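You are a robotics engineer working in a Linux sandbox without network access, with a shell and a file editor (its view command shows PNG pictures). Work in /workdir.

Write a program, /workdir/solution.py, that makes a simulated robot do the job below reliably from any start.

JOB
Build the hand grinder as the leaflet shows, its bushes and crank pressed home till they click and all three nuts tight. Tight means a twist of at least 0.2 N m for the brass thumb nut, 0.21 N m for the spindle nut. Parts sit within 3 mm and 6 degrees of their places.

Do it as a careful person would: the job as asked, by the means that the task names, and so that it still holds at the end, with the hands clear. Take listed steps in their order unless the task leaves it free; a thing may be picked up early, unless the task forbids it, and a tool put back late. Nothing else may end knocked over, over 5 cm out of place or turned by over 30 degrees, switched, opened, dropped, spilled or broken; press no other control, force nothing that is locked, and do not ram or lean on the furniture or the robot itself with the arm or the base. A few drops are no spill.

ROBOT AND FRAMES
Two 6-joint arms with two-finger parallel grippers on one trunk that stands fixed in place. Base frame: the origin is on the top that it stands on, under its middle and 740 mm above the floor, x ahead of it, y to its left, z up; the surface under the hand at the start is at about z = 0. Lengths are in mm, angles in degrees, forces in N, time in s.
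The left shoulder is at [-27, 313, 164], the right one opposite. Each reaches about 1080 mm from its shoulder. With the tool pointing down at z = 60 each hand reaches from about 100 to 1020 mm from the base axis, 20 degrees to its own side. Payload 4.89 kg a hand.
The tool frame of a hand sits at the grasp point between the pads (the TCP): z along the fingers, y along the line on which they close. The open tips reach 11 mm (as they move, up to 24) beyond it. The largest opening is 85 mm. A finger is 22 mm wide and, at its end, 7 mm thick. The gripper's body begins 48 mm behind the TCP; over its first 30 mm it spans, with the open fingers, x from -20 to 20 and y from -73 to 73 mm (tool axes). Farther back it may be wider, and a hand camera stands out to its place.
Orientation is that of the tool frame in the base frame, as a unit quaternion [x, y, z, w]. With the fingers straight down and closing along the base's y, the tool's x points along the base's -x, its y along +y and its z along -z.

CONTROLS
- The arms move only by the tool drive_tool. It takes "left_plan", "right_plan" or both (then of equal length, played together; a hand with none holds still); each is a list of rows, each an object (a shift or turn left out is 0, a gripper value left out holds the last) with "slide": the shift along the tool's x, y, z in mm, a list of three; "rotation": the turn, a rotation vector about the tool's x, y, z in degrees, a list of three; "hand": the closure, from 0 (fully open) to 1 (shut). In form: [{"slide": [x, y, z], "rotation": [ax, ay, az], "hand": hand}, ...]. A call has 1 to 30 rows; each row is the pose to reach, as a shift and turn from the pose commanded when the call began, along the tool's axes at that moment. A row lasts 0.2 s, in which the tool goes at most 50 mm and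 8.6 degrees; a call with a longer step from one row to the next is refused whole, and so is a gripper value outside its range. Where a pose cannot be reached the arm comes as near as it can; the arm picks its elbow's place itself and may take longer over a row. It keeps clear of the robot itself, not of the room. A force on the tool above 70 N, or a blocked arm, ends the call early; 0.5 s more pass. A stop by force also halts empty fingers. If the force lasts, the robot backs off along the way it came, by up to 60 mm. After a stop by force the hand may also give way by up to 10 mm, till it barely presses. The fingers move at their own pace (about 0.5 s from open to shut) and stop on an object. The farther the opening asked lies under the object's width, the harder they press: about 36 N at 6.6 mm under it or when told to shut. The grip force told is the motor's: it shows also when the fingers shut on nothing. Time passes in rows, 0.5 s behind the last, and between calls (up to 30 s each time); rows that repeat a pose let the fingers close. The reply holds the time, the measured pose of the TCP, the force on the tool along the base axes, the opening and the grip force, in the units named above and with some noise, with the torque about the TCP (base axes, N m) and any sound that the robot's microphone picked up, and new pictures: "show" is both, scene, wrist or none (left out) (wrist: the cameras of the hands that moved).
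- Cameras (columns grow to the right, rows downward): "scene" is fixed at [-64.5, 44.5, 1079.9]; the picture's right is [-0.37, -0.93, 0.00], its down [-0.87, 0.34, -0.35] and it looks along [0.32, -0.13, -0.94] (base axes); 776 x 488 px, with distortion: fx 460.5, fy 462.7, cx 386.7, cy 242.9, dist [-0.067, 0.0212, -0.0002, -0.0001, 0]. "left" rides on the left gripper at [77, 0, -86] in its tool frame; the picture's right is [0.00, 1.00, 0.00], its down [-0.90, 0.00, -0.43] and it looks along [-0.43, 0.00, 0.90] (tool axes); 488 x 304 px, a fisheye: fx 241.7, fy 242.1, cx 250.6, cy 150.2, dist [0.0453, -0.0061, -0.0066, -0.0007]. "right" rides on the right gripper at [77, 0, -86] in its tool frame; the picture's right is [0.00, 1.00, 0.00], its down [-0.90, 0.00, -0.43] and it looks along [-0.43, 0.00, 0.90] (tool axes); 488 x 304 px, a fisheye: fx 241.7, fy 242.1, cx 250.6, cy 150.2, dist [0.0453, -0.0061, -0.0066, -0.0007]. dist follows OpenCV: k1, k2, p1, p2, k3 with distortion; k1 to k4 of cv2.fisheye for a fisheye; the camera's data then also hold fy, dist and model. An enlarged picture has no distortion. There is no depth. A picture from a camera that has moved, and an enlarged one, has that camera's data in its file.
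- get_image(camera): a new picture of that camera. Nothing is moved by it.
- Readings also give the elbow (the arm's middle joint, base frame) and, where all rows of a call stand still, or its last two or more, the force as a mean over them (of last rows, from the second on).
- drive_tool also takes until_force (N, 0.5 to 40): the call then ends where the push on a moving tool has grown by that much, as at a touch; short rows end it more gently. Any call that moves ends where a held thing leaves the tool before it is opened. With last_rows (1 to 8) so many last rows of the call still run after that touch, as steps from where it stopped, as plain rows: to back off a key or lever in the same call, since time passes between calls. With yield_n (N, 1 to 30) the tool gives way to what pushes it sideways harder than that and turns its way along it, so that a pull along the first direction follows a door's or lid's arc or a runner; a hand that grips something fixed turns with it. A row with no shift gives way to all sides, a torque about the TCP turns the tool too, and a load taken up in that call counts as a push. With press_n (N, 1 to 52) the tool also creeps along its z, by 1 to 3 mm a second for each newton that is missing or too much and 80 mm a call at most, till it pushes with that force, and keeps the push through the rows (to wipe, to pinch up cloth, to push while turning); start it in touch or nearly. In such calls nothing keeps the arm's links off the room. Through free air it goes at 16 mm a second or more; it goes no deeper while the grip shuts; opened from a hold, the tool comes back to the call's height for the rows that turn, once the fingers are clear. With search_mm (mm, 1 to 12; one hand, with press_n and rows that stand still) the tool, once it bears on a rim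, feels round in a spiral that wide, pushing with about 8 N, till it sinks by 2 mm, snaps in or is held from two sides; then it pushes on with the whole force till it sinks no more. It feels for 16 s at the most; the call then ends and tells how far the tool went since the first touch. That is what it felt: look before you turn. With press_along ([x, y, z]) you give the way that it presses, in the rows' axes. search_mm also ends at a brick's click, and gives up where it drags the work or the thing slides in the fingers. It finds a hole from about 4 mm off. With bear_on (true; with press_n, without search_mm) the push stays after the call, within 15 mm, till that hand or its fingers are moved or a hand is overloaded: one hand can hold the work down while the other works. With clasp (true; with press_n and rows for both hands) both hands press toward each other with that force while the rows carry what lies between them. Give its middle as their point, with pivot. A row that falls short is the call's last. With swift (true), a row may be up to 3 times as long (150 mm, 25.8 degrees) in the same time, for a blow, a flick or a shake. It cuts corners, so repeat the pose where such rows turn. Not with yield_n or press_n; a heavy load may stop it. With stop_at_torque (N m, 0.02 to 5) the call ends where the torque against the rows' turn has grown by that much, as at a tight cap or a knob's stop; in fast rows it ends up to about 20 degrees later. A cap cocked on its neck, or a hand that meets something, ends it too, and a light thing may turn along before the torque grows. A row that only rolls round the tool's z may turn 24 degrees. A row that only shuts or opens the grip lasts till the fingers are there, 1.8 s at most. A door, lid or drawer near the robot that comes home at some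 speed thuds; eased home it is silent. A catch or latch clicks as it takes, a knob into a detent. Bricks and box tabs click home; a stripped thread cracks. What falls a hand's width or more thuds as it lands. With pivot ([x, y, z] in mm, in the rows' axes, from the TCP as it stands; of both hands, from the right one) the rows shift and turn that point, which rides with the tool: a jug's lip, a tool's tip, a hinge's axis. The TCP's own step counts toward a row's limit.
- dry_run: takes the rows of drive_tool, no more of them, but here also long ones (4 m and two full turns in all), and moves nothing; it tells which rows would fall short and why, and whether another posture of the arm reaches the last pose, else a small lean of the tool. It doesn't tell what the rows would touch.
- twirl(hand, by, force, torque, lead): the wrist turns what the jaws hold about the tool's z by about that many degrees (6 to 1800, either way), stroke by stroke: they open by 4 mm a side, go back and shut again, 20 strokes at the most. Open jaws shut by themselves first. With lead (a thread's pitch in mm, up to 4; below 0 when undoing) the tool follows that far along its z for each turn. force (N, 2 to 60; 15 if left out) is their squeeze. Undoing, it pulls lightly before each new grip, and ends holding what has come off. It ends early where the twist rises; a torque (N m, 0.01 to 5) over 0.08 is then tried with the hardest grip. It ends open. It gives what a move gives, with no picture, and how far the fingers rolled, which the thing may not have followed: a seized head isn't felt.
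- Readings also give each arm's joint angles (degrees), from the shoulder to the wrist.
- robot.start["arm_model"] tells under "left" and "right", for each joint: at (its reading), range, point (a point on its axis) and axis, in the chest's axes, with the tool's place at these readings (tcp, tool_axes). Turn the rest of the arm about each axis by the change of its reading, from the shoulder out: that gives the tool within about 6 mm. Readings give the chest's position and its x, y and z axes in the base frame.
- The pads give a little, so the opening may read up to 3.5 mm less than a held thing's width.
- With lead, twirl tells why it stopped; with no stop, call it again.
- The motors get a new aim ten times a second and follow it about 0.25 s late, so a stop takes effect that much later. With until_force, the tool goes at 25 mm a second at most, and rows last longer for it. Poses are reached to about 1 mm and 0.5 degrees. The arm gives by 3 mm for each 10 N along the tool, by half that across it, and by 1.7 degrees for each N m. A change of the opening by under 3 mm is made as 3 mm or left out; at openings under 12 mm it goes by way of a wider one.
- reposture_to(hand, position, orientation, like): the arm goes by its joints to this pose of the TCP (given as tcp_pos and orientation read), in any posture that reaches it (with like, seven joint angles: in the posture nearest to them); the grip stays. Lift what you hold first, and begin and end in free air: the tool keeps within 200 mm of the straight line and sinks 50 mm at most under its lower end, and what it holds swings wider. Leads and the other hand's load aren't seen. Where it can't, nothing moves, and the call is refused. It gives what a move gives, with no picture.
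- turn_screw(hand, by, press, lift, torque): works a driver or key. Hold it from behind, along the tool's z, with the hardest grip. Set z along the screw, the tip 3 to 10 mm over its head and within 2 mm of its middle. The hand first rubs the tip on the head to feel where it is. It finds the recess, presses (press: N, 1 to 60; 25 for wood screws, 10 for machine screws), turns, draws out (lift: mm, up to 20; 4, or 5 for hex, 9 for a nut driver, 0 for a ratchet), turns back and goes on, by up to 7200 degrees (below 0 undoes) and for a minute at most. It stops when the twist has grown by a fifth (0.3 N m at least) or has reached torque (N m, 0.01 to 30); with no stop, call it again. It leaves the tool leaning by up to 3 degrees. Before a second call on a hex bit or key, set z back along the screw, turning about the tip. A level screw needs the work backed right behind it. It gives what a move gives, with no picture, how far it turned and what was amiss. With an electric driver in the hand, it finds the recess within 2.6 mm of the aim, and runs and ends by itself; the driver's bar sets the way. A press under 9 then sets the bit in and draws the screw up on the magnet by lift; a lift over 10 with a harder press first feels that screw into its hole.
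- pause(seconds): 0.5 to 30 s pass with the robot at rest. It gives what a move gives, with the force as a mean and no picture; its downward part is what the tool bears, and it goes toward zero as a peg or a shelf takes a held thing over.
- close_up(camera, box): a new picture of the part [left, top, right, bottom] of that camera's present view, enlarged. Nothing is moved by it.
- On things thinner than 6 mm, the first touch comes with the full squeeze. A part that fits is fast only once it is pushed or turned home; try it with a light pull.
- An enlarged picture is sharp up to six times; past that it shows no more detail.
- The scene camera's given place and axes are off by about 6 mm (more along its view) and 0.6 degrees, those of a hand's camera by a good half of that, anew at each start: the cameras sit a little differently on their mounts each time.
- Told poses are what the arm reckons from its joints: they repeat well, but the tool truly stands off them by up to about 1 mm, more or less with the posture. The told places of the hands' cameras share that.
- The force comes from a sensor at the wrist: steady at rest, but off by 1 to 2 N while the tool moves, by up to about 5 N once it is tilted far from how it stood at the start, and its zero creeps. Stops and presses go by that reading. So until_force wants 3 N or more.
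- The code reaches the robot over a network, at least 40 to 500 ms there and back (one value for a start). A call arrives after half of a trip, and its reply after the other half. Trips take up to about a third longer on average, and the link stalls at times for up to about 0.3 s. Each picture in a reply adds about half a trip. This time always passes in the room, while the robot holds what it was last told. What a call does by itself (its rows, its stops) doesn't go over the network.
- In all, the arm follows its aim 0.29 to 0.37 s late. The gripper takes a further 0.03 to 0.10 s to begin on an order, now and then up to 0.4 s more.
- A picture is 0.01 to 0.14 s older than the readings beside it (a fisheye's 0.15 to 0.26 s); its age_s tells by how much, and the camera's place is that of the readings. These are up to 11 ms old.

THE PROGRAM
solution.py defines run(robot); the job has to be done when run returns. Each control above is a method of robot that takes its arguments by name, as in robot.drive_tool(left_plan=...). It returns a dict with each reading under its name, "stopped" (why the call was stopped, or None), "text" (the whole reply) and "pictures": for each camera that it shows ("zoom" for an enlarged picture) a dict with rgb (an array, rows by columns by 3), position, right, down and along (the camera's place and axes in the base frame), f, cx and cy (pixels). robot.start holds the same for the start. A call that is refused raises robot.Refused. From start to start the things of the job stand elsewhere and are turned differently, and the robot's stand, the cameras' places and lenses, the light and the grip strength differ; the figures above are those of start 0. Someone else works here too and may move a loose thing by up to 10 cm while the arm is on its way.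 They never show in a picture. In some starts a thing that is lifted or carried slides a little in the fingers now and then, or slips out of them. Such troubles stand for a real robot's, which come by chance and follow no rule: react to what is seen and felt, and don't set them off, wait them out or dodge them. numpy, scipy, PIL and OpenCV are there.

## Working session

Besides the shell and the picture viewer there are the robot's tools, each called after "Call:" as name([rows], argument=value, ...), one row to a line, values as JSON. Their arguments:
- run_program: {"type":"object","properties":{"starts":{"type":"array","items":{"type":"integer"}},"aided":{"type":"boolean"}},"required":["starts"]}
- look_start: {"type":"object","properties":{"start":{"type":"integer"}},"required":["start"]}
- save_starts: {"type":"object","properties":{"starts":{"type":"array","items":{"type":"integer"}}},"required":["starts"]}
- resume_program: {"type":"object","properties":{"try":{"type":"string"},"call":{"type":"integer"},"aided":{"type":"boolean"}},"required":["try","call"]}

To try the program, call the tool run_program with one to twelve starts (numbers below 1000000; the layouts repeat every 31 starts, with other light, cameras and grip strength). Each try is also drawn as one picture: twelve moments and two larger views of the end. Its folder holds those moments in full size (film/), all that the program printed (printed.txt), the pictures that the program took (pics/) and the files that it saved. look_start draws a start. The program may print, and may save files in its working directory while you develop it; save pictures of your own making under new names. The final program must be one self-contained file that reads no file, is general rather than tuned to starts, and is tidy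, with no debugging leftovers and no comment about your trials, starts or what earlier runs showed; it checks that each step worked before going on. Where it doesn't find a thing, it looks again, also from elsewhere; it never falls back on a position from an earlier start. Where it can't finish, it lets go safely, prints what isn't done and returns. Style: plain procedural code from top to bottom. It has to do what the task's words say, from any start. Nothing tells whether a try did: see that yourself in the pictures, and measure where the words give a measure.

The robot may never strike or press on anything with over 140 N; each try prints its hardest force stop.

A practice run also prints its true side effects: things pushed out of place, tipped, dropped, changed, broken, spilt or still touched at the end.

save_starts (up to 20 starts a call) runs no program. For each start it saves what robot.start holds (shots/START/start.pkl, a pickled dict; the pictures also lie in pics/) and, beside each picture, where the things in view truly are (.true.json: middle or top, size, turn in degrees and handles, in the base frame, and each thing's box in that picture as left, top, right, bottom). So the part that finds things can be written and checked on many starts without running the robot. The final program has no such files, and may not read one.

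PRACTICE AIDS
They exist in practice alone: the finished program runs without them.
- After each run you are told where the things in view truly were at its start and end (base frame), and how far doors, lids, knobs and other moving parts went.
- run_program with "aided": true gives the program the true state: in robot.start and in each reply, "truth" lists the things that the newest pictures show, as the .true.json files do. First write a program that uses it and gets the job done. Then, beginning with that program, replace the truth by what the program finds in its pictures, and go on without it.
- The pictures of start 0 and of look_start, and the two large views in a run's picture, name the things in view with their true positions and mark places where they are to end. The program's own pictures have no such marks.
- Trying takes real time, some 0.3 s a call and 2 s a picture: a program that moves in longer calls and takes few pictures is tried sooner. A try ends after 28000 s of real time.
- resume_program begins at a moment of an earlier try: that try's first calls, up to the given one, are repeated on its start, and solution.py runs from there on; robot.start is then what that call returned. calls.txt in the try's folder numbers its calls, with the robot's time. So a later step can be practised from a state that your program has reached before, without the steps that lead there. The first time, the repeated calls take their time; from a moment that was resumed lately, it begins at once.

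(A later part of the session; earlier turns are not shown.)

Call:
run_program(starts=[27,24,29,26,22,58,55,51,52,54,56,143], aided=true)

```text
start 27: the program ran to its end; ended at 2119 s after 868 calls; force stops 0; side effects: none; picture: runs/052_start27/film.png
truly, at the start (base frame, mm): grinder bed middle [89.0, -138.0, 49.0], turned 177.0 degrees; drive gear middle [282.0, 78.0, 46.0], turned 142.0 degrees; double gear middle [167.0, 134.0, 34.0], turned 92.0 degrees; pinion spindle middle [232.0, -246.0, 56.0], turned 47.0 degrees; spacer pillar middle [390.0, -300.0, 50.0], turned -90.0 degrees; spacer pillar middle [390.0, -355.0, 50.0], turned -90.0 degrees; bridge bar middle [384.0, -74.0, 5.0], turned -93.0 degrees; steel flange middle [302.0, -183.0, 4.0], turned -98.0 degrees; small grindstone middle [231.0, -388.0, 8.0], turned 60.0 degrees; steel flange middle [207.0, -535.0, 4.0], turned -15.0 degrees; tool rest middle [471.0, -485.0, 42.0], turned 26.0 degrees; bronze bush middle [168.0, 322.0, 11.0], turned 133.0 degrees; bronze bush middle [262.0, 240.0, 11.0], turned -151.0 degrees; bronze bush middle [206.0, -50.0, 11.0], turned 66.0 degrees; brass thumb nut middle [325.0, -127.0, 7.0], turned -113.0 degrees; brass thumb nut middle [367.0, -573.0, 7.0], turned 39.0 degrees
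truly, at the end (base frame, mm): grinder bed middle [89.0, -139.0, 49.0], turned 177.0 degrees; drive gear middle [135.0, -150.0, 66.0], turned 153.0 degrees; double gear middle [88.0, -148.0, 54.0], turned -174.0 degrees; pinion spindle middle [43.0, -145.0, 76.0], turned -54.0 degrees; spacer pillar middle [-3.0, -143.0, 43.0], turned -47.0 degrees; bridge bar middle [89.0, -148.0, 76.0], turned 177.0 degrees; small grindstone middle [42.0, -146.0, 99.0], turned -39.0 degrees; steel flange middle [42.0, -146.0, 111.0], turned -9.0 degrees; tool rest middle [45.0, -101.0, 57.0], turned 177.0 degrees; brass thumb nut middle [-3.0, -143.0, 88.0], turned -145.0 degrees; brass thumb nut middle [180.0, -152.0, 88.0], turned 158.0 degrees; spindle nut middle [43.0, -145.0, 122.0], turned 49.0 degrees; hand crank middle [154.0, -150.0, 126.0], turned 178.0 degrees; gear block middle [350.0, 170.0, 12.0], turned -90.0 degrees; link board middle [230.0, -965.0, 25.0], turned -90.0 degrees
The grinder is built.
todo 0 robot 2119s real 2273s cpu 327s pics 165

start 24: the program ran to its end; ended at 2568 s after 1103 calls; force stops 0; side effects: none; picture: runs/052_start24/film.png
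truly, at the start (base frame, mm): grinder bed middle [282.0, 293.0, 49.0], turned -89.0 degrees; drive gear middle [555.0, 456.0, 46.0], turned 75.0 degrees; double gear middle [298.0, 571.0, 34.0], turned -175.0 degrees; pinion spindle middle [189.0, 495.0, 56.0], turned -38.0 degrees; spacer pillar middle [457.0, -45.0, 50.0], turned -96.0 degrees; spacer pillar middle [451.0, -100.0, 50.0], turned -96.0 degrees; bridge bar middle [414.0, 117.0, 5.0], turned 118.0 degrees; steel flange middle [337.0, -229.0, 4.0], turned -105.0 degrees; small grindstone middle [250.0, -76.0, 8.0], turned 67.0 degrees; steel flange middle [613.0, -142.0, 4.0], turned 37.0 degrees; tool rest middle [124.0, -3.0, 42.0], turned -98.0 degrees; bronze bush middle [160.0, 175.0, 11.0], turned -64.0 degrees; bronze bush middle [98.0, 136.0, 11.0], turned 84.0 degrees; bronze bush middle [446.0, 263.0, 11.0], turned -66.0 degrees; brass thumb nut middle [368.0, -161.0, 7.0], turned -99.0 degrees; brass thumb nut middle [270.0, -169.0, 7.0], turned -34.0 degrees
truly, at the end (base frame, mm): grinder bed middle [265.0, 295.0, 49.0], turned -102.0 degrees; drive gear middle [283.0, 339.0, 66.0], turned -49.0 degrees; double gear middle [274.0, 293.0, 54.0], turned -89.0 degrees; pinion spindle middle [264.0, 249.0, 76.0], turned -5.0 degrees; spacer pillar middle [292.0, 384.0, 43.0], turned -29.0 degrees; bridge bar middle [274.0, 294.0, 76.0], turned -102.0 degrees; small grindstone middle [264.0, 249.0, 99.0], turned -175.0 degrees; steel flange middle [264.0, 249.0, 111.0], turned 27.0 degrees; tool rest middle [222.0, 257.0, 57.0], turned -102.0 degrees; brass thumb nut middle [292.0, 384.0, 88.0], turned 56.0 degrees; brass thumb nut middle [255.0, 203.0, 88.0], turned -32.0 degrees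; spindle nut middle [264.0, 249.0, 122.0], turned -171.0 degrees; hand crank middle [287.0, 358.0, 126.0], turned -101.0 degrees; battery cell middle [435.0, -615.0, 26.0], turned 90.0 degrees; battery cell middle [375.0, -615.0, 26.0], turned 90.0 degrees; battery cell middle [435.0, -670.0, 26.0], turned 90.0 degrees
The flange isn't in its place yet.
The flange isn't in its place yet.
The flange isn't in its place yet.
The flange isn't in its place yet.
The flange isn't in its place yet.
The flange isn't in its place yet.
The flange isn't in its place yet.
The flange isn't in its place yet.
The flange isn't in its place yet.
The flange isn't in its place yet.
The flange isn't in its place yet.
The flange isn't in its place yet.
The grinder is built.
todo 0 robot 2568s real 2554s cpu 445s pics 204

start 29: the program ran to its end; ended at 2787 s after 1034 calls; force stops 0; side effects: none; picture: runs/052_start29/film.png
truly, at the start (base frame, mm): grinder bed middle [286.0, 0.0, 49.0], turned -90.0 degrees; drive gear middle [124.0, 160.0, 46.0], turned 14.0 degrees; double gear middle [470.0, 248.0, 31.0], turned -174.0 degrees; pinion spindle middle [288.0, 191.0, 56.0], turned 157.0 degrees; spacer pillar middle [446.0, -157.0, 50.0], turned -95.0 degrees; spacer pillar middle [441.0, -212.0, 50.0], turned -95.0 degrees; bridge bar middle [429.0, -2.0, 5.0], turned -104.0 degrees; steel flange middle [332.0, -233.0, 4.0], turned 15.0 degrees; small grindstone middle [321.0, -406.0, 8.0], turned -18.0 degrees; steel flange middle [162.0, -179.0, 4.0], turned 161.0 degrees; tool rest middle [302.0, -163.0, 42.0], turned 153.0 degrees; bronze bush middle [173.0, -91.0, 11.0], turned 63.0 degrees; bronze bush middle [201.0, 63.0, 11.0], turned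 -116.0 degrees; bronze bush middle [528.0, 298.0, 11.0], turned -171.0 degrees; brass thumb nut middle [154.0, -363.0, 7.0], turned -103.0 degrees; brass thumb nut middle [198.0, 1.0, 7.0], turned -71.0 degrees
truly, at the end (base frame, mm): grinder bed middle [285.0, 0.0, 49.0], turned -90.0 degrees; drive gear middle [294.0, 47.0, 66.0], turned -56.0 degrees; double gear middle [295.0, 0.0, 54.0], turned 172.0 degrees; pinion spindle middle [295.0, -46.0, 76.0], turned 56.0 degrees; spacer pillar middle [294.0, -92.0, 43.0], turned -125.0 degrees; bridge bar middle [295.0, 1.0, 76.0], turned -90.0 degrees; steel flange middle [295.0, -46.0, 111.0], turned -24.0 degrees; small grindstone middle [295.0, -46.0, 99.0], turned 153.0 degrees; tool rest middle [250.0, -46.0, 57.0], turned 90.0 degrees; brass thumb nut middle [294.0, 92.0, 88.0], turned 42.0 degrees; brass thumb nut middle [294.0, -92.0, 88.0], turned -151.0 degrees; spindle nut middle [295.0, -46.0, 122.0], turned 37.0 degrees; hand crank middle [295.0, 66.0, 126.0], turned -92.0 degrees; gear block middle [404.0, 266.0, 12.0], turned -93.0 degrees; peg block middle [437.0, -257.0, 18.0], turned -95.0 degrees
The pinion isn't in its place yet.
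The thumb nut isn't in its place yet.
The thumb nut isn't in its place yet.
The thumb nut isn't in its place yet.
The thumb nut isn't in its place yet.
The thumb nut isn't in its place yet.
The grinder is built.
todo 0 robot 2786s real 2735s cpu 339s pics 175

start 26: the program ran to its end; ended at 2591 s after 979 calls; force stops 7, the hardest at 124 N; side effects: none; picture: runs/052_start26/film.png
truly, at the start (base frame, mm): grinder bed middle [238.0, -28.0, 49.0], turned -85.0 degrees; drive gear middle [320.0, 413.0, 46.0], turned -96.0 degrees; double gear middle [269.0, 177.0, 31.0], turned -69.0 degrees; pinion spindle middle [165.0, 335.0, 56.0], turned -9.0 degrees; spacer pillar middle [376.0, -161.0, 50.0], turned -86.0 degrees; spacer pillar middle [379.0, -216.0, 50.0], turned -86.0 degrees; bridge bar middle [348.0, 2.0, 5.0], turned -87.0 degrees; steel flange middle [124.0, -30.0, 4.0], turned -165.0 degrees; small grindstone middle [85.0, -120.0, 8.0], turned -39.0 degrees; steel flange middle [588.0, -250.0, 4.0], turned 37.0 degrees; tool rest middle [409.0, -436.0, 42.0], turned -65.0 degrees; bronze bush middle [401.0, -43.0, 11.0], turned 65.0 degrees; bronze bush middle [542.0, 298.0, 11.0], turned -1.0 degrees; bronze bush middle [213.0, 179.0, 11.0], turned -100.0 degrees; brass thumb nut middle [216.0, -225.0, 7.0], turned -124.0 degrees; spindle nut middle [281.0, -267.0, 8.0], turned -34.0 degrees
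truly, at the end (base frame, mm): grinder bed middle [237.0, -28.0, 49.0], turned -86.0 degrees; drive gear middle [242.0, 19.0, 66.0], turned 123.0 degrees; double gear middle [246.0, -27.0, 54.0], turned 109.0 degrees; pinion spindle middle [249.0, -73.0, 76.0], turned -174.0 degrees; spacer pillar middle [253.0, -118.0, 43.0], turned -52.0 degrees; bridge bar middle [246.0, -27.0, 76.0], turned -86.0 degrees; small grindstone middle [249.0, -73.0, 99.0], turned -176.0 degrees; steel flange middle [249.0, -73.0, 111.0], turned -115.0 degrees; tool rest middle [205.0, -76.0, 57.0], turned -86.0 degrees; brass thumb nut middle [253.0, -119.0, 88.0], turned -158.0 degrees; brass thumb nut middle [239.0, 65.0, 88.0], turned 148.0 degrees; spindle nut middle [249.0, -73.0, 122.0], turned 112.0 degrees; hand crank middle [242.0, 38.0, 126.0], turned -88.0 degrees; peg block middle [382.0, -261.0, 18.0], turned -86.0 degrees; gear block middle [353.0, 248.0, 12.0], turned -90.0 degrees; tape measure middle [600.0, -470.0, 33.0], turned -110.0 degrees
The tool rest isn't in its place yet.
The tool rest isn't in its place yet.
The grinder is built.
todo 0 robot 2590s real 2668s cpu 342s pics 170

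start 22: the program ran to its end; ended at 1798 s after 631 calls; force stops 0; side effects: none; picture: runs/052_start22/film.png
truly, at the start (base frame, mm): grinder bed middle [311.0, -48.0, 49.0], turned -94.0 degrees; drive gear middle [355.0, 377.0, 46.0], turned 26.0 degrees; double gear middle [490.0, 256.0, 34.0], turned -150.0 degrees; pinion spindle middle [109.0, 118.0, 56.0], turned 67.0 degrees; spacer pillar middle [450.0, -260.0, 50.0], turned -87.0 degrees; spacer pillar middle [453.0, -315.0, 50.0], turned -87.0 degrees; bridge bar middle [420.0, -92.0, 5.0], turned -91.0 degrees; steel flange middle [52.0, -196.0, 4.0], turned -80.0 degrees; small grindstone middle [156.0, -101.0, 8.0], turned 101.0 degrees; steel flange middle [181.0, -231.0, 4.0], turned -103.0 degrees; tool rest middle [292.0, -217.0, 42.0], turned 27.0 degrees; bronze bush middle [479.0, -109.0, 11.0], turned -40.0 degrees; bronze bush middle [190.0, 245.0, 11.0], turned 125.0 degrees; bronze bush middle [230.0, 166.0, 11.0], turned 164.0 degrees; brass thumb nut middle [257.0, -463.0, 7.0], turned -36.0 degrees; brass thumb nut middle [361.0, -248.0, 7.0], turned -177.0 degrees
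truly, at the end (base frame, mm): grinder bed middle [310.0, -48.0, 49.0], turned -94.0 degrees; drive gear middle [322.0, -3.0, 66.0], turned -82.0 degrees; double gear middle [319.0, -48.0, 54.0], turned 138.0 degrees; pinion spindle middle [316.0, -94.0, 76.0], turned 123.0 degrees; spacer pillar middle [312.0, -140.0, 43.0], turned -47.0 degrees; spacer pillar middle [326.0, 43.0, 43.0], turned -32.0 degrees; bridge bar middle [319.0, -49.0, 76.0], turned -94.0 degrees; steel flange middle [52.0, -196.0, 4.0], turned -80.0 degrees; small grindstone middle [156.0, -101.0, 8.0], turned 101.0 degrees; steel flange middle [181.0, -231.0, 4.0], turned -103.0 degrees; tool rest middle [292.0, -217.0, 42.0], turned 27.0 degrees; bronze bush middle [316.0, -94.0, 27.0], turned -14.0 degrees; brass thumb nut middle [326.0, 43.0, 88.0], turned -9.0 degrees; brass thumb nut middle [312.0, -140.0, 88.0], turned 161.0 degrees; spindle nut middle [253.0, -379.0, 8.0], turned 178.0 degrees; hand crank middle [461.0, -449.0, 50.0], turned 93.0 degrees
Stopped: the thumb nut doesn't get tight. Not done: thumb nut, flange, stone, flange, spindle nut, tool rest, crank.
todo 7 robot 1798s real 1807s cpu 178s pics 119

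start 58: the program ran to its end; ended at 1917 s after 785 calls; force stops 0; side effects: none; picture: runs/052_start58/film.png
truly, at the start (base frame, mm): grinder bed middle [89.0, -138.0, 49.0], turned 177.0 degrees; drive gear middle [282.0, 78.0, 46.0], turned 142.0 degrees; double gear middle [167.0, 134.0, 34.0], turned 92.0 degrees; pinion spindle middle [232.0, -246.0, 56.0], turned 47.0 degrees; spacer pillar middle [390.0, -300.0, 50.0], turned -90.0 degrees; spacer pillar middle [390.0, -355.0, 50.0], turned -90.0 degrees; bridge bar middle [384.0, -74.0, 5.0], turned -93.0 degrees; steel flange middle [302.0, -183.0, 4.0], turned -98.0 degrees; small grindstone middle [231.0, -388.0, 8.0], turned 60.0 degrees; steel flange middle [207.0, -535.0, 4.0], turned -15.0 degrees; tool rest middle [471.0, -485.0, 42.0], turned 26.0 degrees; bronze bush middle [168.0, 322.0, 11.0], turned 133.0 degrees; bronze bush middle [262.0, 240.0, 11.0], turned -151.0 degrees; bronze bush middle [206.0, -50.0, 11.0], turned 66.0 degrees; brass thumb nut middle [325.0, -127.0, 7.0], turned -113.0 degrees; brass thumb nut middle [367.0, -573.0, 7.0], turned 39.0 degrees
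truly, at the end (base frame, mm): grinder bed middle [89.0, -138.0, 49.0], turned 177.0 degrees; drive gear middle [134.0, -149.0, 66.0], turned 74.0 degrees; double gear middle [88.0, -148.0, 54.0], turned -72.0 degrees; pinion spindle middle [42.0, -145.0, 76.0], turned -79.0 degrees; spacer pillar middle [180.0, -152.0, 43.0], turned -47.0 degrees; bridge bar middle [88.0, -147.0, 76.0], turned 177.0 degrees; small grindstone middle [42.0, -145.0, 99.0], turned -68.0 degrees; steel flange middle [42.0, -145.0, 111.0], turned -36.0 degrees; tool rest middle [45.0, -101.0, 57.0], turned 177.0 degrees; brass thumb nut middle [-3.0, -143.0, 88.0], turned -151.0 degrees; brass thumb nut middle [180.0, -152.0, 88.0], turned 122.0 degrees; spindle nut middle [42.0, -145.0, 122.0], turned 16.0 degrees; hand crank middle [154.0, -150.0, 126.0], turned 177.0 degrees; gear block middle [350.0, 170.0, 12.0], turned -90.0 degrees; link board middle [230.0, -965.0, 25.0], turned -90.0 degrees
DROP double gear(112.1,-112.5,61.9 t0.1 y24)s0.91
The double gear has slipped out of the fingers.
The double gear isn't in its place yet.
The grinder is built.
todo 0 robot 1916s real 2122s cpu 308s pics 144

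start 55: the program ran to its end; ended at 1285 s after 701 calls; force stops 0; side effects: none; picture: runs/052_start55/film.png
truly, at the start (base frame, mm): grinder bed middle [282.0, 293.0, 49.0], turned -89.0 degrees; drive gear middle [555.0, 456.0, 46.0], turned 75.0 degrees; double gear middle [298.0, 571.0, 34.0], turned -175.0 degrees; pinion spindle middle [189.0, 495.0, 56.0], turned -38.0 degrees; spacer pillar middle [457.0, -45.0, 50.0], turned -96.0 degrees; spacer pillar middle [451.0, -100.0, 50.0], turned -96.0 degrees; bridge bar middle [414.0, 117.0, 5.0], turned 118.0 degrees; steel flange middle [337.0, -229.0, 4.0], turned -105.0 degrees; small grindstone middle [250.0, -76.0, 8.0], turned 67.0 degrees; steel flange middle [613.0, -142.0, 4.0], turned 37.0 degrees; tool rest middle [124.0, -3.0, 42.0], turned -98.0 degrees; bronze bush middle [160.0, 175.0, 11.0], turned -64.0 degrees; bronze bush middle [98.0, 136.0, 11.0], turned 84.0 degrees; bronze bush middle [446.0, 263.0, 11.0], turned -66.0 degrees; brass thumb nut middle [368.0, -161.0, 7.0], turned -99.0 degrees; brass thumb nut middle [270.0, -169.0, 7.0], turned -34.0 degrees
truly, at the end (base frame, mm): grinder bed middle [265.0, 280.0, 49.0], turned -100.0 degrees; drive gear middle [555.0, 456.0, 46.0], turned 75.0 degrees; double gear middle [274.0, 279.0, 54.0], turned -154.0 degrees; pinion spindle middle [266.0, 233.0, 76.0], turned -77.0 degrees; spacer pillar middle [258.0, 188.0, 43.0], turned -96.0 degrees; spacer pillar middle [303.0, 94.0, 61.0], turned -84.0 degrees; bridge bar middle [411.0, 135.0, 5.0], turned 121.0 degrees; steel flange middle [337.0, -229.0, 4.0], turned -105.0 degrees; small grindstone middle [247.0, -74.0, 8.0], turned 72.0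 degrees; steel flange middle [613.0, -142.0, 4.0], turned 37.0 degrees; tool rest middle [124.0, -3.0, 42.0], turned -98.0 degrees; bronze bush middle [282.0, 324.0, 27.0], turned 89.0 degrees; brass thumb nut middle [289.0, -129.0, 7.0], turned 140.0 degrees; brass thumb nut middle [270.0, -169.0, 7.0], turned -34.0 degrees; spindle nut middle [105.0, -99.0, 8.0], turned -164.0 degrees; hand crank middle [315.0, -39.0, 52.0], turned 96.0 degrees
Stopped: no pillar is found. Not done: pillar, drive gear, bridge, thumb nut, thumb nut, flange, stone, flange, spindle nut, tool rest, crank.
todo 11 robot 1285s real 1323s cpu 238s pics 157

start 51: the program ran to its end; ended at 1915 s after 801 calls; force stops 0; side effects: none; picture: runs/052_start51/film.png
truly, at the start (base frame, mm): grinder bed middle [246.0, -22.0, 49.0], turned 80.0 degrees; drive gear middle [69.0, 113.0, 46.0], turned -87.0 degrees; double gear middle [509.0, 233.0, 34.0], turned -13.0 degrees; pinion spindle middle [216.0, 189.0, 56.0], turned 34.0 degrees; spacer pillar middle [374.0, -211.0, 50.0], turned -87.0 degrees; spacer pillar middle [377.0, -266.0, 50.0], turned -87.0 degrees; bridge bar middle [390.0, -56.0, 5.0], turned -94.0 degrees; steel flange middle [459.0, -11.0, 4.0], turned 19.0 degrees; small grindstone middle [495.0, -418.0, 8.0], turned 66.0 degrees; steel flange middle [289.0, -274.0, 4.0], turned 107.0 degrees; tool rest middle [287.0, -558.0, 42.0], turned 14.0 degrees; bronze bush middle [302.0, 217.0, 11.0], turned -41.0 degrees; bronze bush middle [171.0, 124.0, 11.0], turned 175.0 degrees; bronze bush middle [127.0, 227.0, 11.0], turned 7.0 degrees; brass thumb nut middle [450.0, -264.0, 7.0], turned -10.0 degrees; brass thumb nut middle [123.0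, -279.0, 7.0], turned -4.0 degrees
truly, at the end (base frame, mm): grinder bed middle [245.0, -22.0, 49.0], turned 80.0 degrees; drive gear middle [228.0, -65.0, 66.0], turned 155.0 degrees; double gear middle [235.0, -20.0, 54.0], turned 118.0 degrees; pinion spindle middle [244.0, 25.0, 76.0], turned -165.0 degrees; spacer pillar middle [252.0, 70.0, 43.0], turned -52.0 degrees; spacer pillar middle [219.0, -111.0, 43.0], turned -52.0 degrees; bridge bar middle [236.0, -20.0, 76.0], turned -100.0 degrees; small grindstone middle [244.0, 25.0, 99.0], turned -11.0 degrees; steel flange middle [244.0, 25.0, 111.0], turned 17.0 degrees; tool rest middle [287.0, 17.0, 57.0], turned 80.0 degrees; brass thumb nut middle [219.0, -111.0, 88.0], turned -1.0 degrees; brass thumb nut middle [252.0, 70.0, 88.0], turned 2.0 degrees; spindle nut middle [244.0, 25.0, 122.0], turned -141.0 degrees; hand crank middle [224.0, -84.0, 126.0], turned 79.0 degrees; peg block middle [380.0, -311.0, 18.0], turned -87.0 degrees; gear block middle [400.0, 220.0, 12.0], turned -90.0 degrees
DROP tool rest(301.0,-466.9,21.5 t0.3 y-153)s0.89
The tool rest has slipped out of the fingers.
The tool rest isn't in its place yet.
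The grinder is built.
todo 0 robot 1915s real 2089s cpu 260s pics 144

start 52: the program ran to its end; ended at 1844 s after 794 calls; force stops 0; side effects: none; picture: runs/052_start52/film.png
truly, at the start (base frame, mm): grinder bed middle [225.0, 108.0, 49.0], turned -96.0 degrees; drive gear middle [271.0, 412.0, 46.0], turned 98.0 degrees; double gear middle [99.0, 187.0, 34.0], turned 17.0 degrees; pinion spindle middle [423.0, 298.0, 56.0], turned -132.0 degrees; spacer pillar middle [364.0, -171.0, 50.0], turned -88.0 degrees; spacer pillar middle [366.0, -226.0, 50.0], turned -88.0 degrees; bridge bar middle [382.0, -17.0, 5.0], turned -72.0 degrees; steel flange middle [41.0, -91.0, 4.0], turned 118.0 degrees; small grindstone middle [238.0, -299.0, 8.0], turned -154.0 degrees; steel flange middle [154.0, -181.0, 4.0], turned -91.0 degrees; tool rest middle [289.0, -220.0, 42.0], turned 37.0 degrees; bronze bush middle [110.0, 296.0, 11.0], turned -90.0 degrees; bronze bush middle [161.0, 310.0, 11.0], turned 141.0 degrees; bronze bush middle [327.0, 139.0, 11.0], turned -35.0 degrees; brass thumb nut middle [99.0, 2.0, 7.0], turned 179.0 degrees; spindle nut middle [531.0, -215.0, 8.0], turned 144.0 degrees
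truly, at the end (base frame, mm): grinder bed middle [225.0, 108.0, 49.0], turned -96.0 degrees; drive gear middle [239.0, 153.0, 66.0], turned -99.0 degrees; double gear middle [234.0, 107.0, 54.0], turned -111.0 degrees; pinion spindle middle [229.0, 61.0, 76.0], turned 11.0 degrees; spacer pillar middle [244.0, 198.0, 43.0], turned -48.0 degrees; spacer pillar middle [224.0, 16.0, 43.0], turned -34.0 degrees; bridge bar middle [234.0, 107.0, 76.0], turned -96.0 degrees; small grindstone middle [229.0, 61.0, 99.0], turned 77.0 degrees; steel flange middle [229.0, 61.0, 111.0], turned 156.0 degrees; tool rest middle [186.0, 67.0, 57.0], turned 84.0 degrees; brass thumb nut middle [224.0, 16.0, 88.0], turned 172.0 degrees; brass thumb nut middle [244.0, 199.0, 88.0], turned -99.0 degrees; spindle nut middle [229.0, 61.0, 122.0], turned -107.0 degrees; hand crank middle [241.0, 172.0, 126.0], turned -98.0 degrees; peg block middle [368.0, -271.0, 18.0], turned -88.0 degrees
The bush isn't in its place yet.
The grinder is built.
todo 0 robot 1844s real 2026s cpu 282s pics 139

start 54: the program ran to its end; ended at 1977 s after 872 calls; force stops 0; side effects: none; picture: runs/052_start54/film.png
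truly, at the start (base frame, mm): grinder bed middle [153.0, 99.0, 49.0], turned -113.0 degrees; drive gear middle [419.0, 399.0, 46.0], turned 71.0 degrees; double gear middle [323.0, 89.0, 34.0], turned 100.0 degrees; pinion spindle middle [286.0, 286.0, 56.0], turned -77.0 degrees; spacer pillar middle [390.0, -200.0, 50.0], turned -90.0 degrees; spacer pillar middle [390.0, -255.0, 50.0], turned -90.0 degrees; bridge bar middle [298.0, -100.0, 5.0], turned -80.0 degrees; steel flange middle [564.0, -291.0, 4.0], turned -17.0 degrees; small grindstone middle [512.0, -410.0, 8.0], turned 150.0 degrees; steel flange middle [220.0, -259.0, 4.0], turned -4.0 degrees; tool rest middle [316.0, -502.0, 42.0], turned -70.0 degrees; bronze bush middle [73.0, 285.0, 11.0], turned -122.0 degrees; bronze bush middle [278.0, 162.0, 11.0], turned -143.0 degrees; bronze bush middle [502.0, 311.0, 11.0], turned -153.0 degrees; brass thumb nut middle [69.0, -96.0, 7.0], turned 27.0 degrees; brass thumb nut middle [156.0, -225.0, 7.0], turned -15.0 degrees
truly, at the end (base frame, mm): grinder bed middle [152.0, 99.0, 49.0], turned -113.0 degrees; drive gear middle [178.0, 138.0, 66.0], turned -165.0 degrees; double gear middle [161.0, 96.0, 54.0], turned -65.0 degrees; pinion spindle middle [143.0, 53.0, 76.0], turned -96.0 degrees; spacer pillar middle [126.0, 11.0, 43.0], turned -97.0 degrees; bridge bar middle [160.0, 96.0, 76.0], turned -112.0 degrees; steel flange middle [143.0, 53.0, 111.0], turned 150.0 degrees; small grindstone middle [143.0, 53.0, 99.0], turned -29.0 degrees; tool rest middle [102.0, 70.0, 57.0], turned -112.0 degrees; brass thumb nut middle [125.0, 11.0, 88.0], turned -45.0 degrees; brass thumb nut middle [196.0, 181.0, 88.0], turned -13.0 degrees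; spindle nut middle [143.0, 53.0, 122.0], turned 176.0 degrees; hand crank middle [186.0, 156.0, 126.0], turned -114.0 degrees; peg block middle [390.0, -300.0, 18.0], turned -90.0 degrees; regulator knob middle [205.0, 745.0, 10.0], turned -90.0 degrees
The bush isn't in its place yet.
The grinder is built.
todo 0 robot 1977s real 2127s cpu 301s pics 166

start 56: the program ran to its end; ended at 2286 s after 1016 calls; force stops 13, the hardest at 92 N; side effects: none; picture: runs/052_start56/film.png
truly, at the start (base frame, mm): grinder bed middle [186.0, 0.0, 49.0], turned -90.0 degrees; drive gear middle [282.0, 290.0, 46.0], turned 16.0 degrees; double gear middle [-16.0, 203.0, 34.0], turned -132.0 degrees; pinion spindle middle [332.0, 120.0, 56.0], turned 170.0 degrees; spacer pillar middle [302.0, -216.0, 50.0], turned -119.0 degrees; spacer pillar middle [276.0, -265.0, 50.0], turned -119.0 degrees; bridge bar middle [355.0, -33.0, 5.0], turned -89.0 degrees; steel flange middle [397.0, -288.0, 4.0], turned -175.0 degrees; small grindstone middle [410.0, -417.0, 8.0], turned 135.0 degrees; steel flange middle [77.0, -84.0, 4.0], turned -82.0 degrees; tool rest middle [299.0, -41.0, 42.0], turned 147.0 degrees; bronze bush middle [54.0, 74.0, 11.0], turned 169.0 degrees; bronze bush middle [103.0, 145.0, 11.0], turned 115.0 degrees; bronze bush middle [173.0, 322.0, 11.0], turned 173.0 degrees; brass thumb nut middle [-3.0, -104.0, 7.0], turned -78.0 degrees; brass thumb nut middle [66.0, -208.0, 7.0], turned 30.0 degrees
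truly, at the end (base frame, mm): grinder bed middle [185.0, 0.0, 49.0], turned -90.0 degrees; drive gear middle [194.0, 46.0, 66.0], turned -78.0 degrees; double gear middle [194.0, 0.0, 54.0], turned -62.0 degrees; pinion spindle middle [194.0, -46.0, 76.0], turned -2.0 degrees; spacer pillar middle [194.0, -92.0, 43.0], turned -91.0 degrees; bridge bar middle [194.0, 0.0, 76.0], turned -90.0 degrees; steel flange middle [194.0, -46.0, 111.0], turned 131.0 degrees; small grindstone middle [194.0, -45.0, 99.0], turned 110.0 degrees; tool rest middle [150.0, -46.0, 57.0], turned 90.0 degrees; brass thumb nut middle [194.0, -92.0, 88.0], turned -121.0 degrees; brass thumb nut middle [194.0, 92.0, 88.0], turned 28.0 degrees; spindle nut middle [194.0, -46.0, 122.0], turned -146.0 degrees; hand crank middle [195.0, 65.0, 126.0], turned -92.0 degrees; plug block middle [280.0, 870.0, 12.0], turned -90.0 degrees; peg block middle [246.0, -243.0, 18.0], turned -120.0 degrees; leaflet middle [468.0, 1000.0, 133.0], turned -90.0 degrees
DROP bush(145.9,79.7,53.7 t0.3 y-7)s0.85
The bush has slipped out of the fingers.
The bush isn't in its place yet.
The grinder is built.
todo 0 robot 2286s real 2343s cpu 381s pics 185

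start 143: the program ran to its end; ended at 2407 s after 1131 calls; force stops 0; side effects: none; picture: runs/052_start143/film.png
truly, at the start (base frame, mm): grinder bed middle [190.0, 18.0, 49.0], turned -173.0 degrees; drive gear middle [528.0, 262.0, 46.0], turned 20.0 degrees; double gear middle [421.0, 53.0, 34.0], turned -36.0 degrees; pinion spindle middle [345.0, -68.0, 56.0], turned -52.0 degrees; spacer pillar middle [443.0, -232.0, 50.0], turned -90.0 degrees; spacer pillar middle [444.0, -287.0, 50.0], turned -90.0 degrees; bridge bar middle [197.0, -164.0, 5.0], turned 173.0 degrees; steel flange middle [282.0, -336.0, 4.0], turned -32.0 degrees; small grindstone middle [390.0, -562.0, 8.0], turned -121.0 degrees; steel flange middle [602.0, -417.0, 4.0], turned -53.0 degrees; tool rest middle [300.0, -258.0, 42.0], turned 72.0 degrees; bronze bush middle [170.0, -88.0, 11.0], turned 24.0 degrees; bronze bush middle [227.0, 187.0, 11.0], turned -41.0 degrees; bronze bush middle [280.0, 205.0, 11.0], turned 34.0 degrees; brass thumb nut middle [238.0, -467.0, 7.0], turned 79.0 degrees; brass thumb nut middle [463.0, -73.0, 7.0], turned 67.0 degrees
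truly, at the end (base frame, mm): grinder bed middle [190.0, 17.0, 49.0], turned -173.0 degrees; drive gear middle [237.0, 14.0, 66.0], turned 7.0 degrees; double gear middle [191.0, 8.0, 54.0], turned -12.0 degrees; pinion spindle middle [145.0, 3.0, 76.0], turned 150.0 degrees; spacer pillar middle [99.0, -3.0, 43.0], turned -86.0 degrees; spacer pillar middle [282.0, 19.0, 43.0], turned -58.0 degrees; bridge bar middle [191.0, 8.0, 76.0], turned -173.0 degrees; small grindstone middle [145.0, 2.0, 99.0], turned -164.0 degrees; steel flange middle [145.0, 2.0, 111.0], turned -97.0 degrees; tool rest middle [140.0, 45.0, 57.0], turned -173.0 degrees; bronze bush middle [145.0, 2.0, 27.0], turned 17.0 degrees; brass thumb nut middle [282.0, 20.0, 88.0], turned 89.0 degrees; brass thumb nut middle [100.0, -4.0, 88.0], turned 44.0 degrees; spindle nut middle [145.0, 3.0, 122.0], turned -64.0 degrees; hand crank middle [256.0, 16.0, 126.0], turned -173.0 degrees; plug block middle [380.0, 820.0, 12.0], turned -90.0 degrees
The bush isn't in its place yet.
DROP bush(269.0,84.5,32.2 t0.6 y-15)s0.86
The bush has slipped out of the fingers.
The bush isn't in its place yet.
The double gear isn't in its place yet.
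The thumb nut isn't in its place yet.
DROP flange(146.4,3.7,160.9 t0.6 y7)s0.76
The flange has slipped out of the fingers.
The flange isn't in its place yet.
DROP tool rest(300.5,-257.6,23.7 t0.3 y-108)s0.74
The tool rest has slipped out of the fingers.
The tool rest isn't in its place yet.
The grinder is built.
todo 0 robot 2406s real 2587s cpu 345s pics 205
```

```bash
cd /workdir; ls; ls runs | tail -30; wc -l src/*.py; md5sum tmp/solution_v2.py; cat src/*.py | md5sum
```

```text
__pycache__
dev
log.txt
pics
runs
shots
solution.py
src
start0
tmp
048_start137
048_start140
048_start141
048_start142
049_start130
050_start130
051_start143
051_start20
051_start21
051_start22
051_start23
051_start24
051_start25
051_start26
051_start27
051_start28
051_start29
051_start30
052_start143
052_start22
052_start24
052_start26
052_start27
052_start29
052_start51
052_start52
052_start54
052_start55
052_start56
052_start58
   197 src/10_shapes.py
   101 src/20_arm.py
   154 src/30_fit.py
   359 src/40_move.py
    90 src/50_measure.py
   283 src/52_find.py
    97 src/54_room.py
   318 src/56_watch.py
   198 src/60_grasp.py
   546 src/70_steps.py
    37 src/90_run.py
  2380 total
ffb503809bd087bbb4014e8a84b511f4  tmp/solution_v2.py
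ffb503809bd087bbb4014e8a84b511f4  -
```

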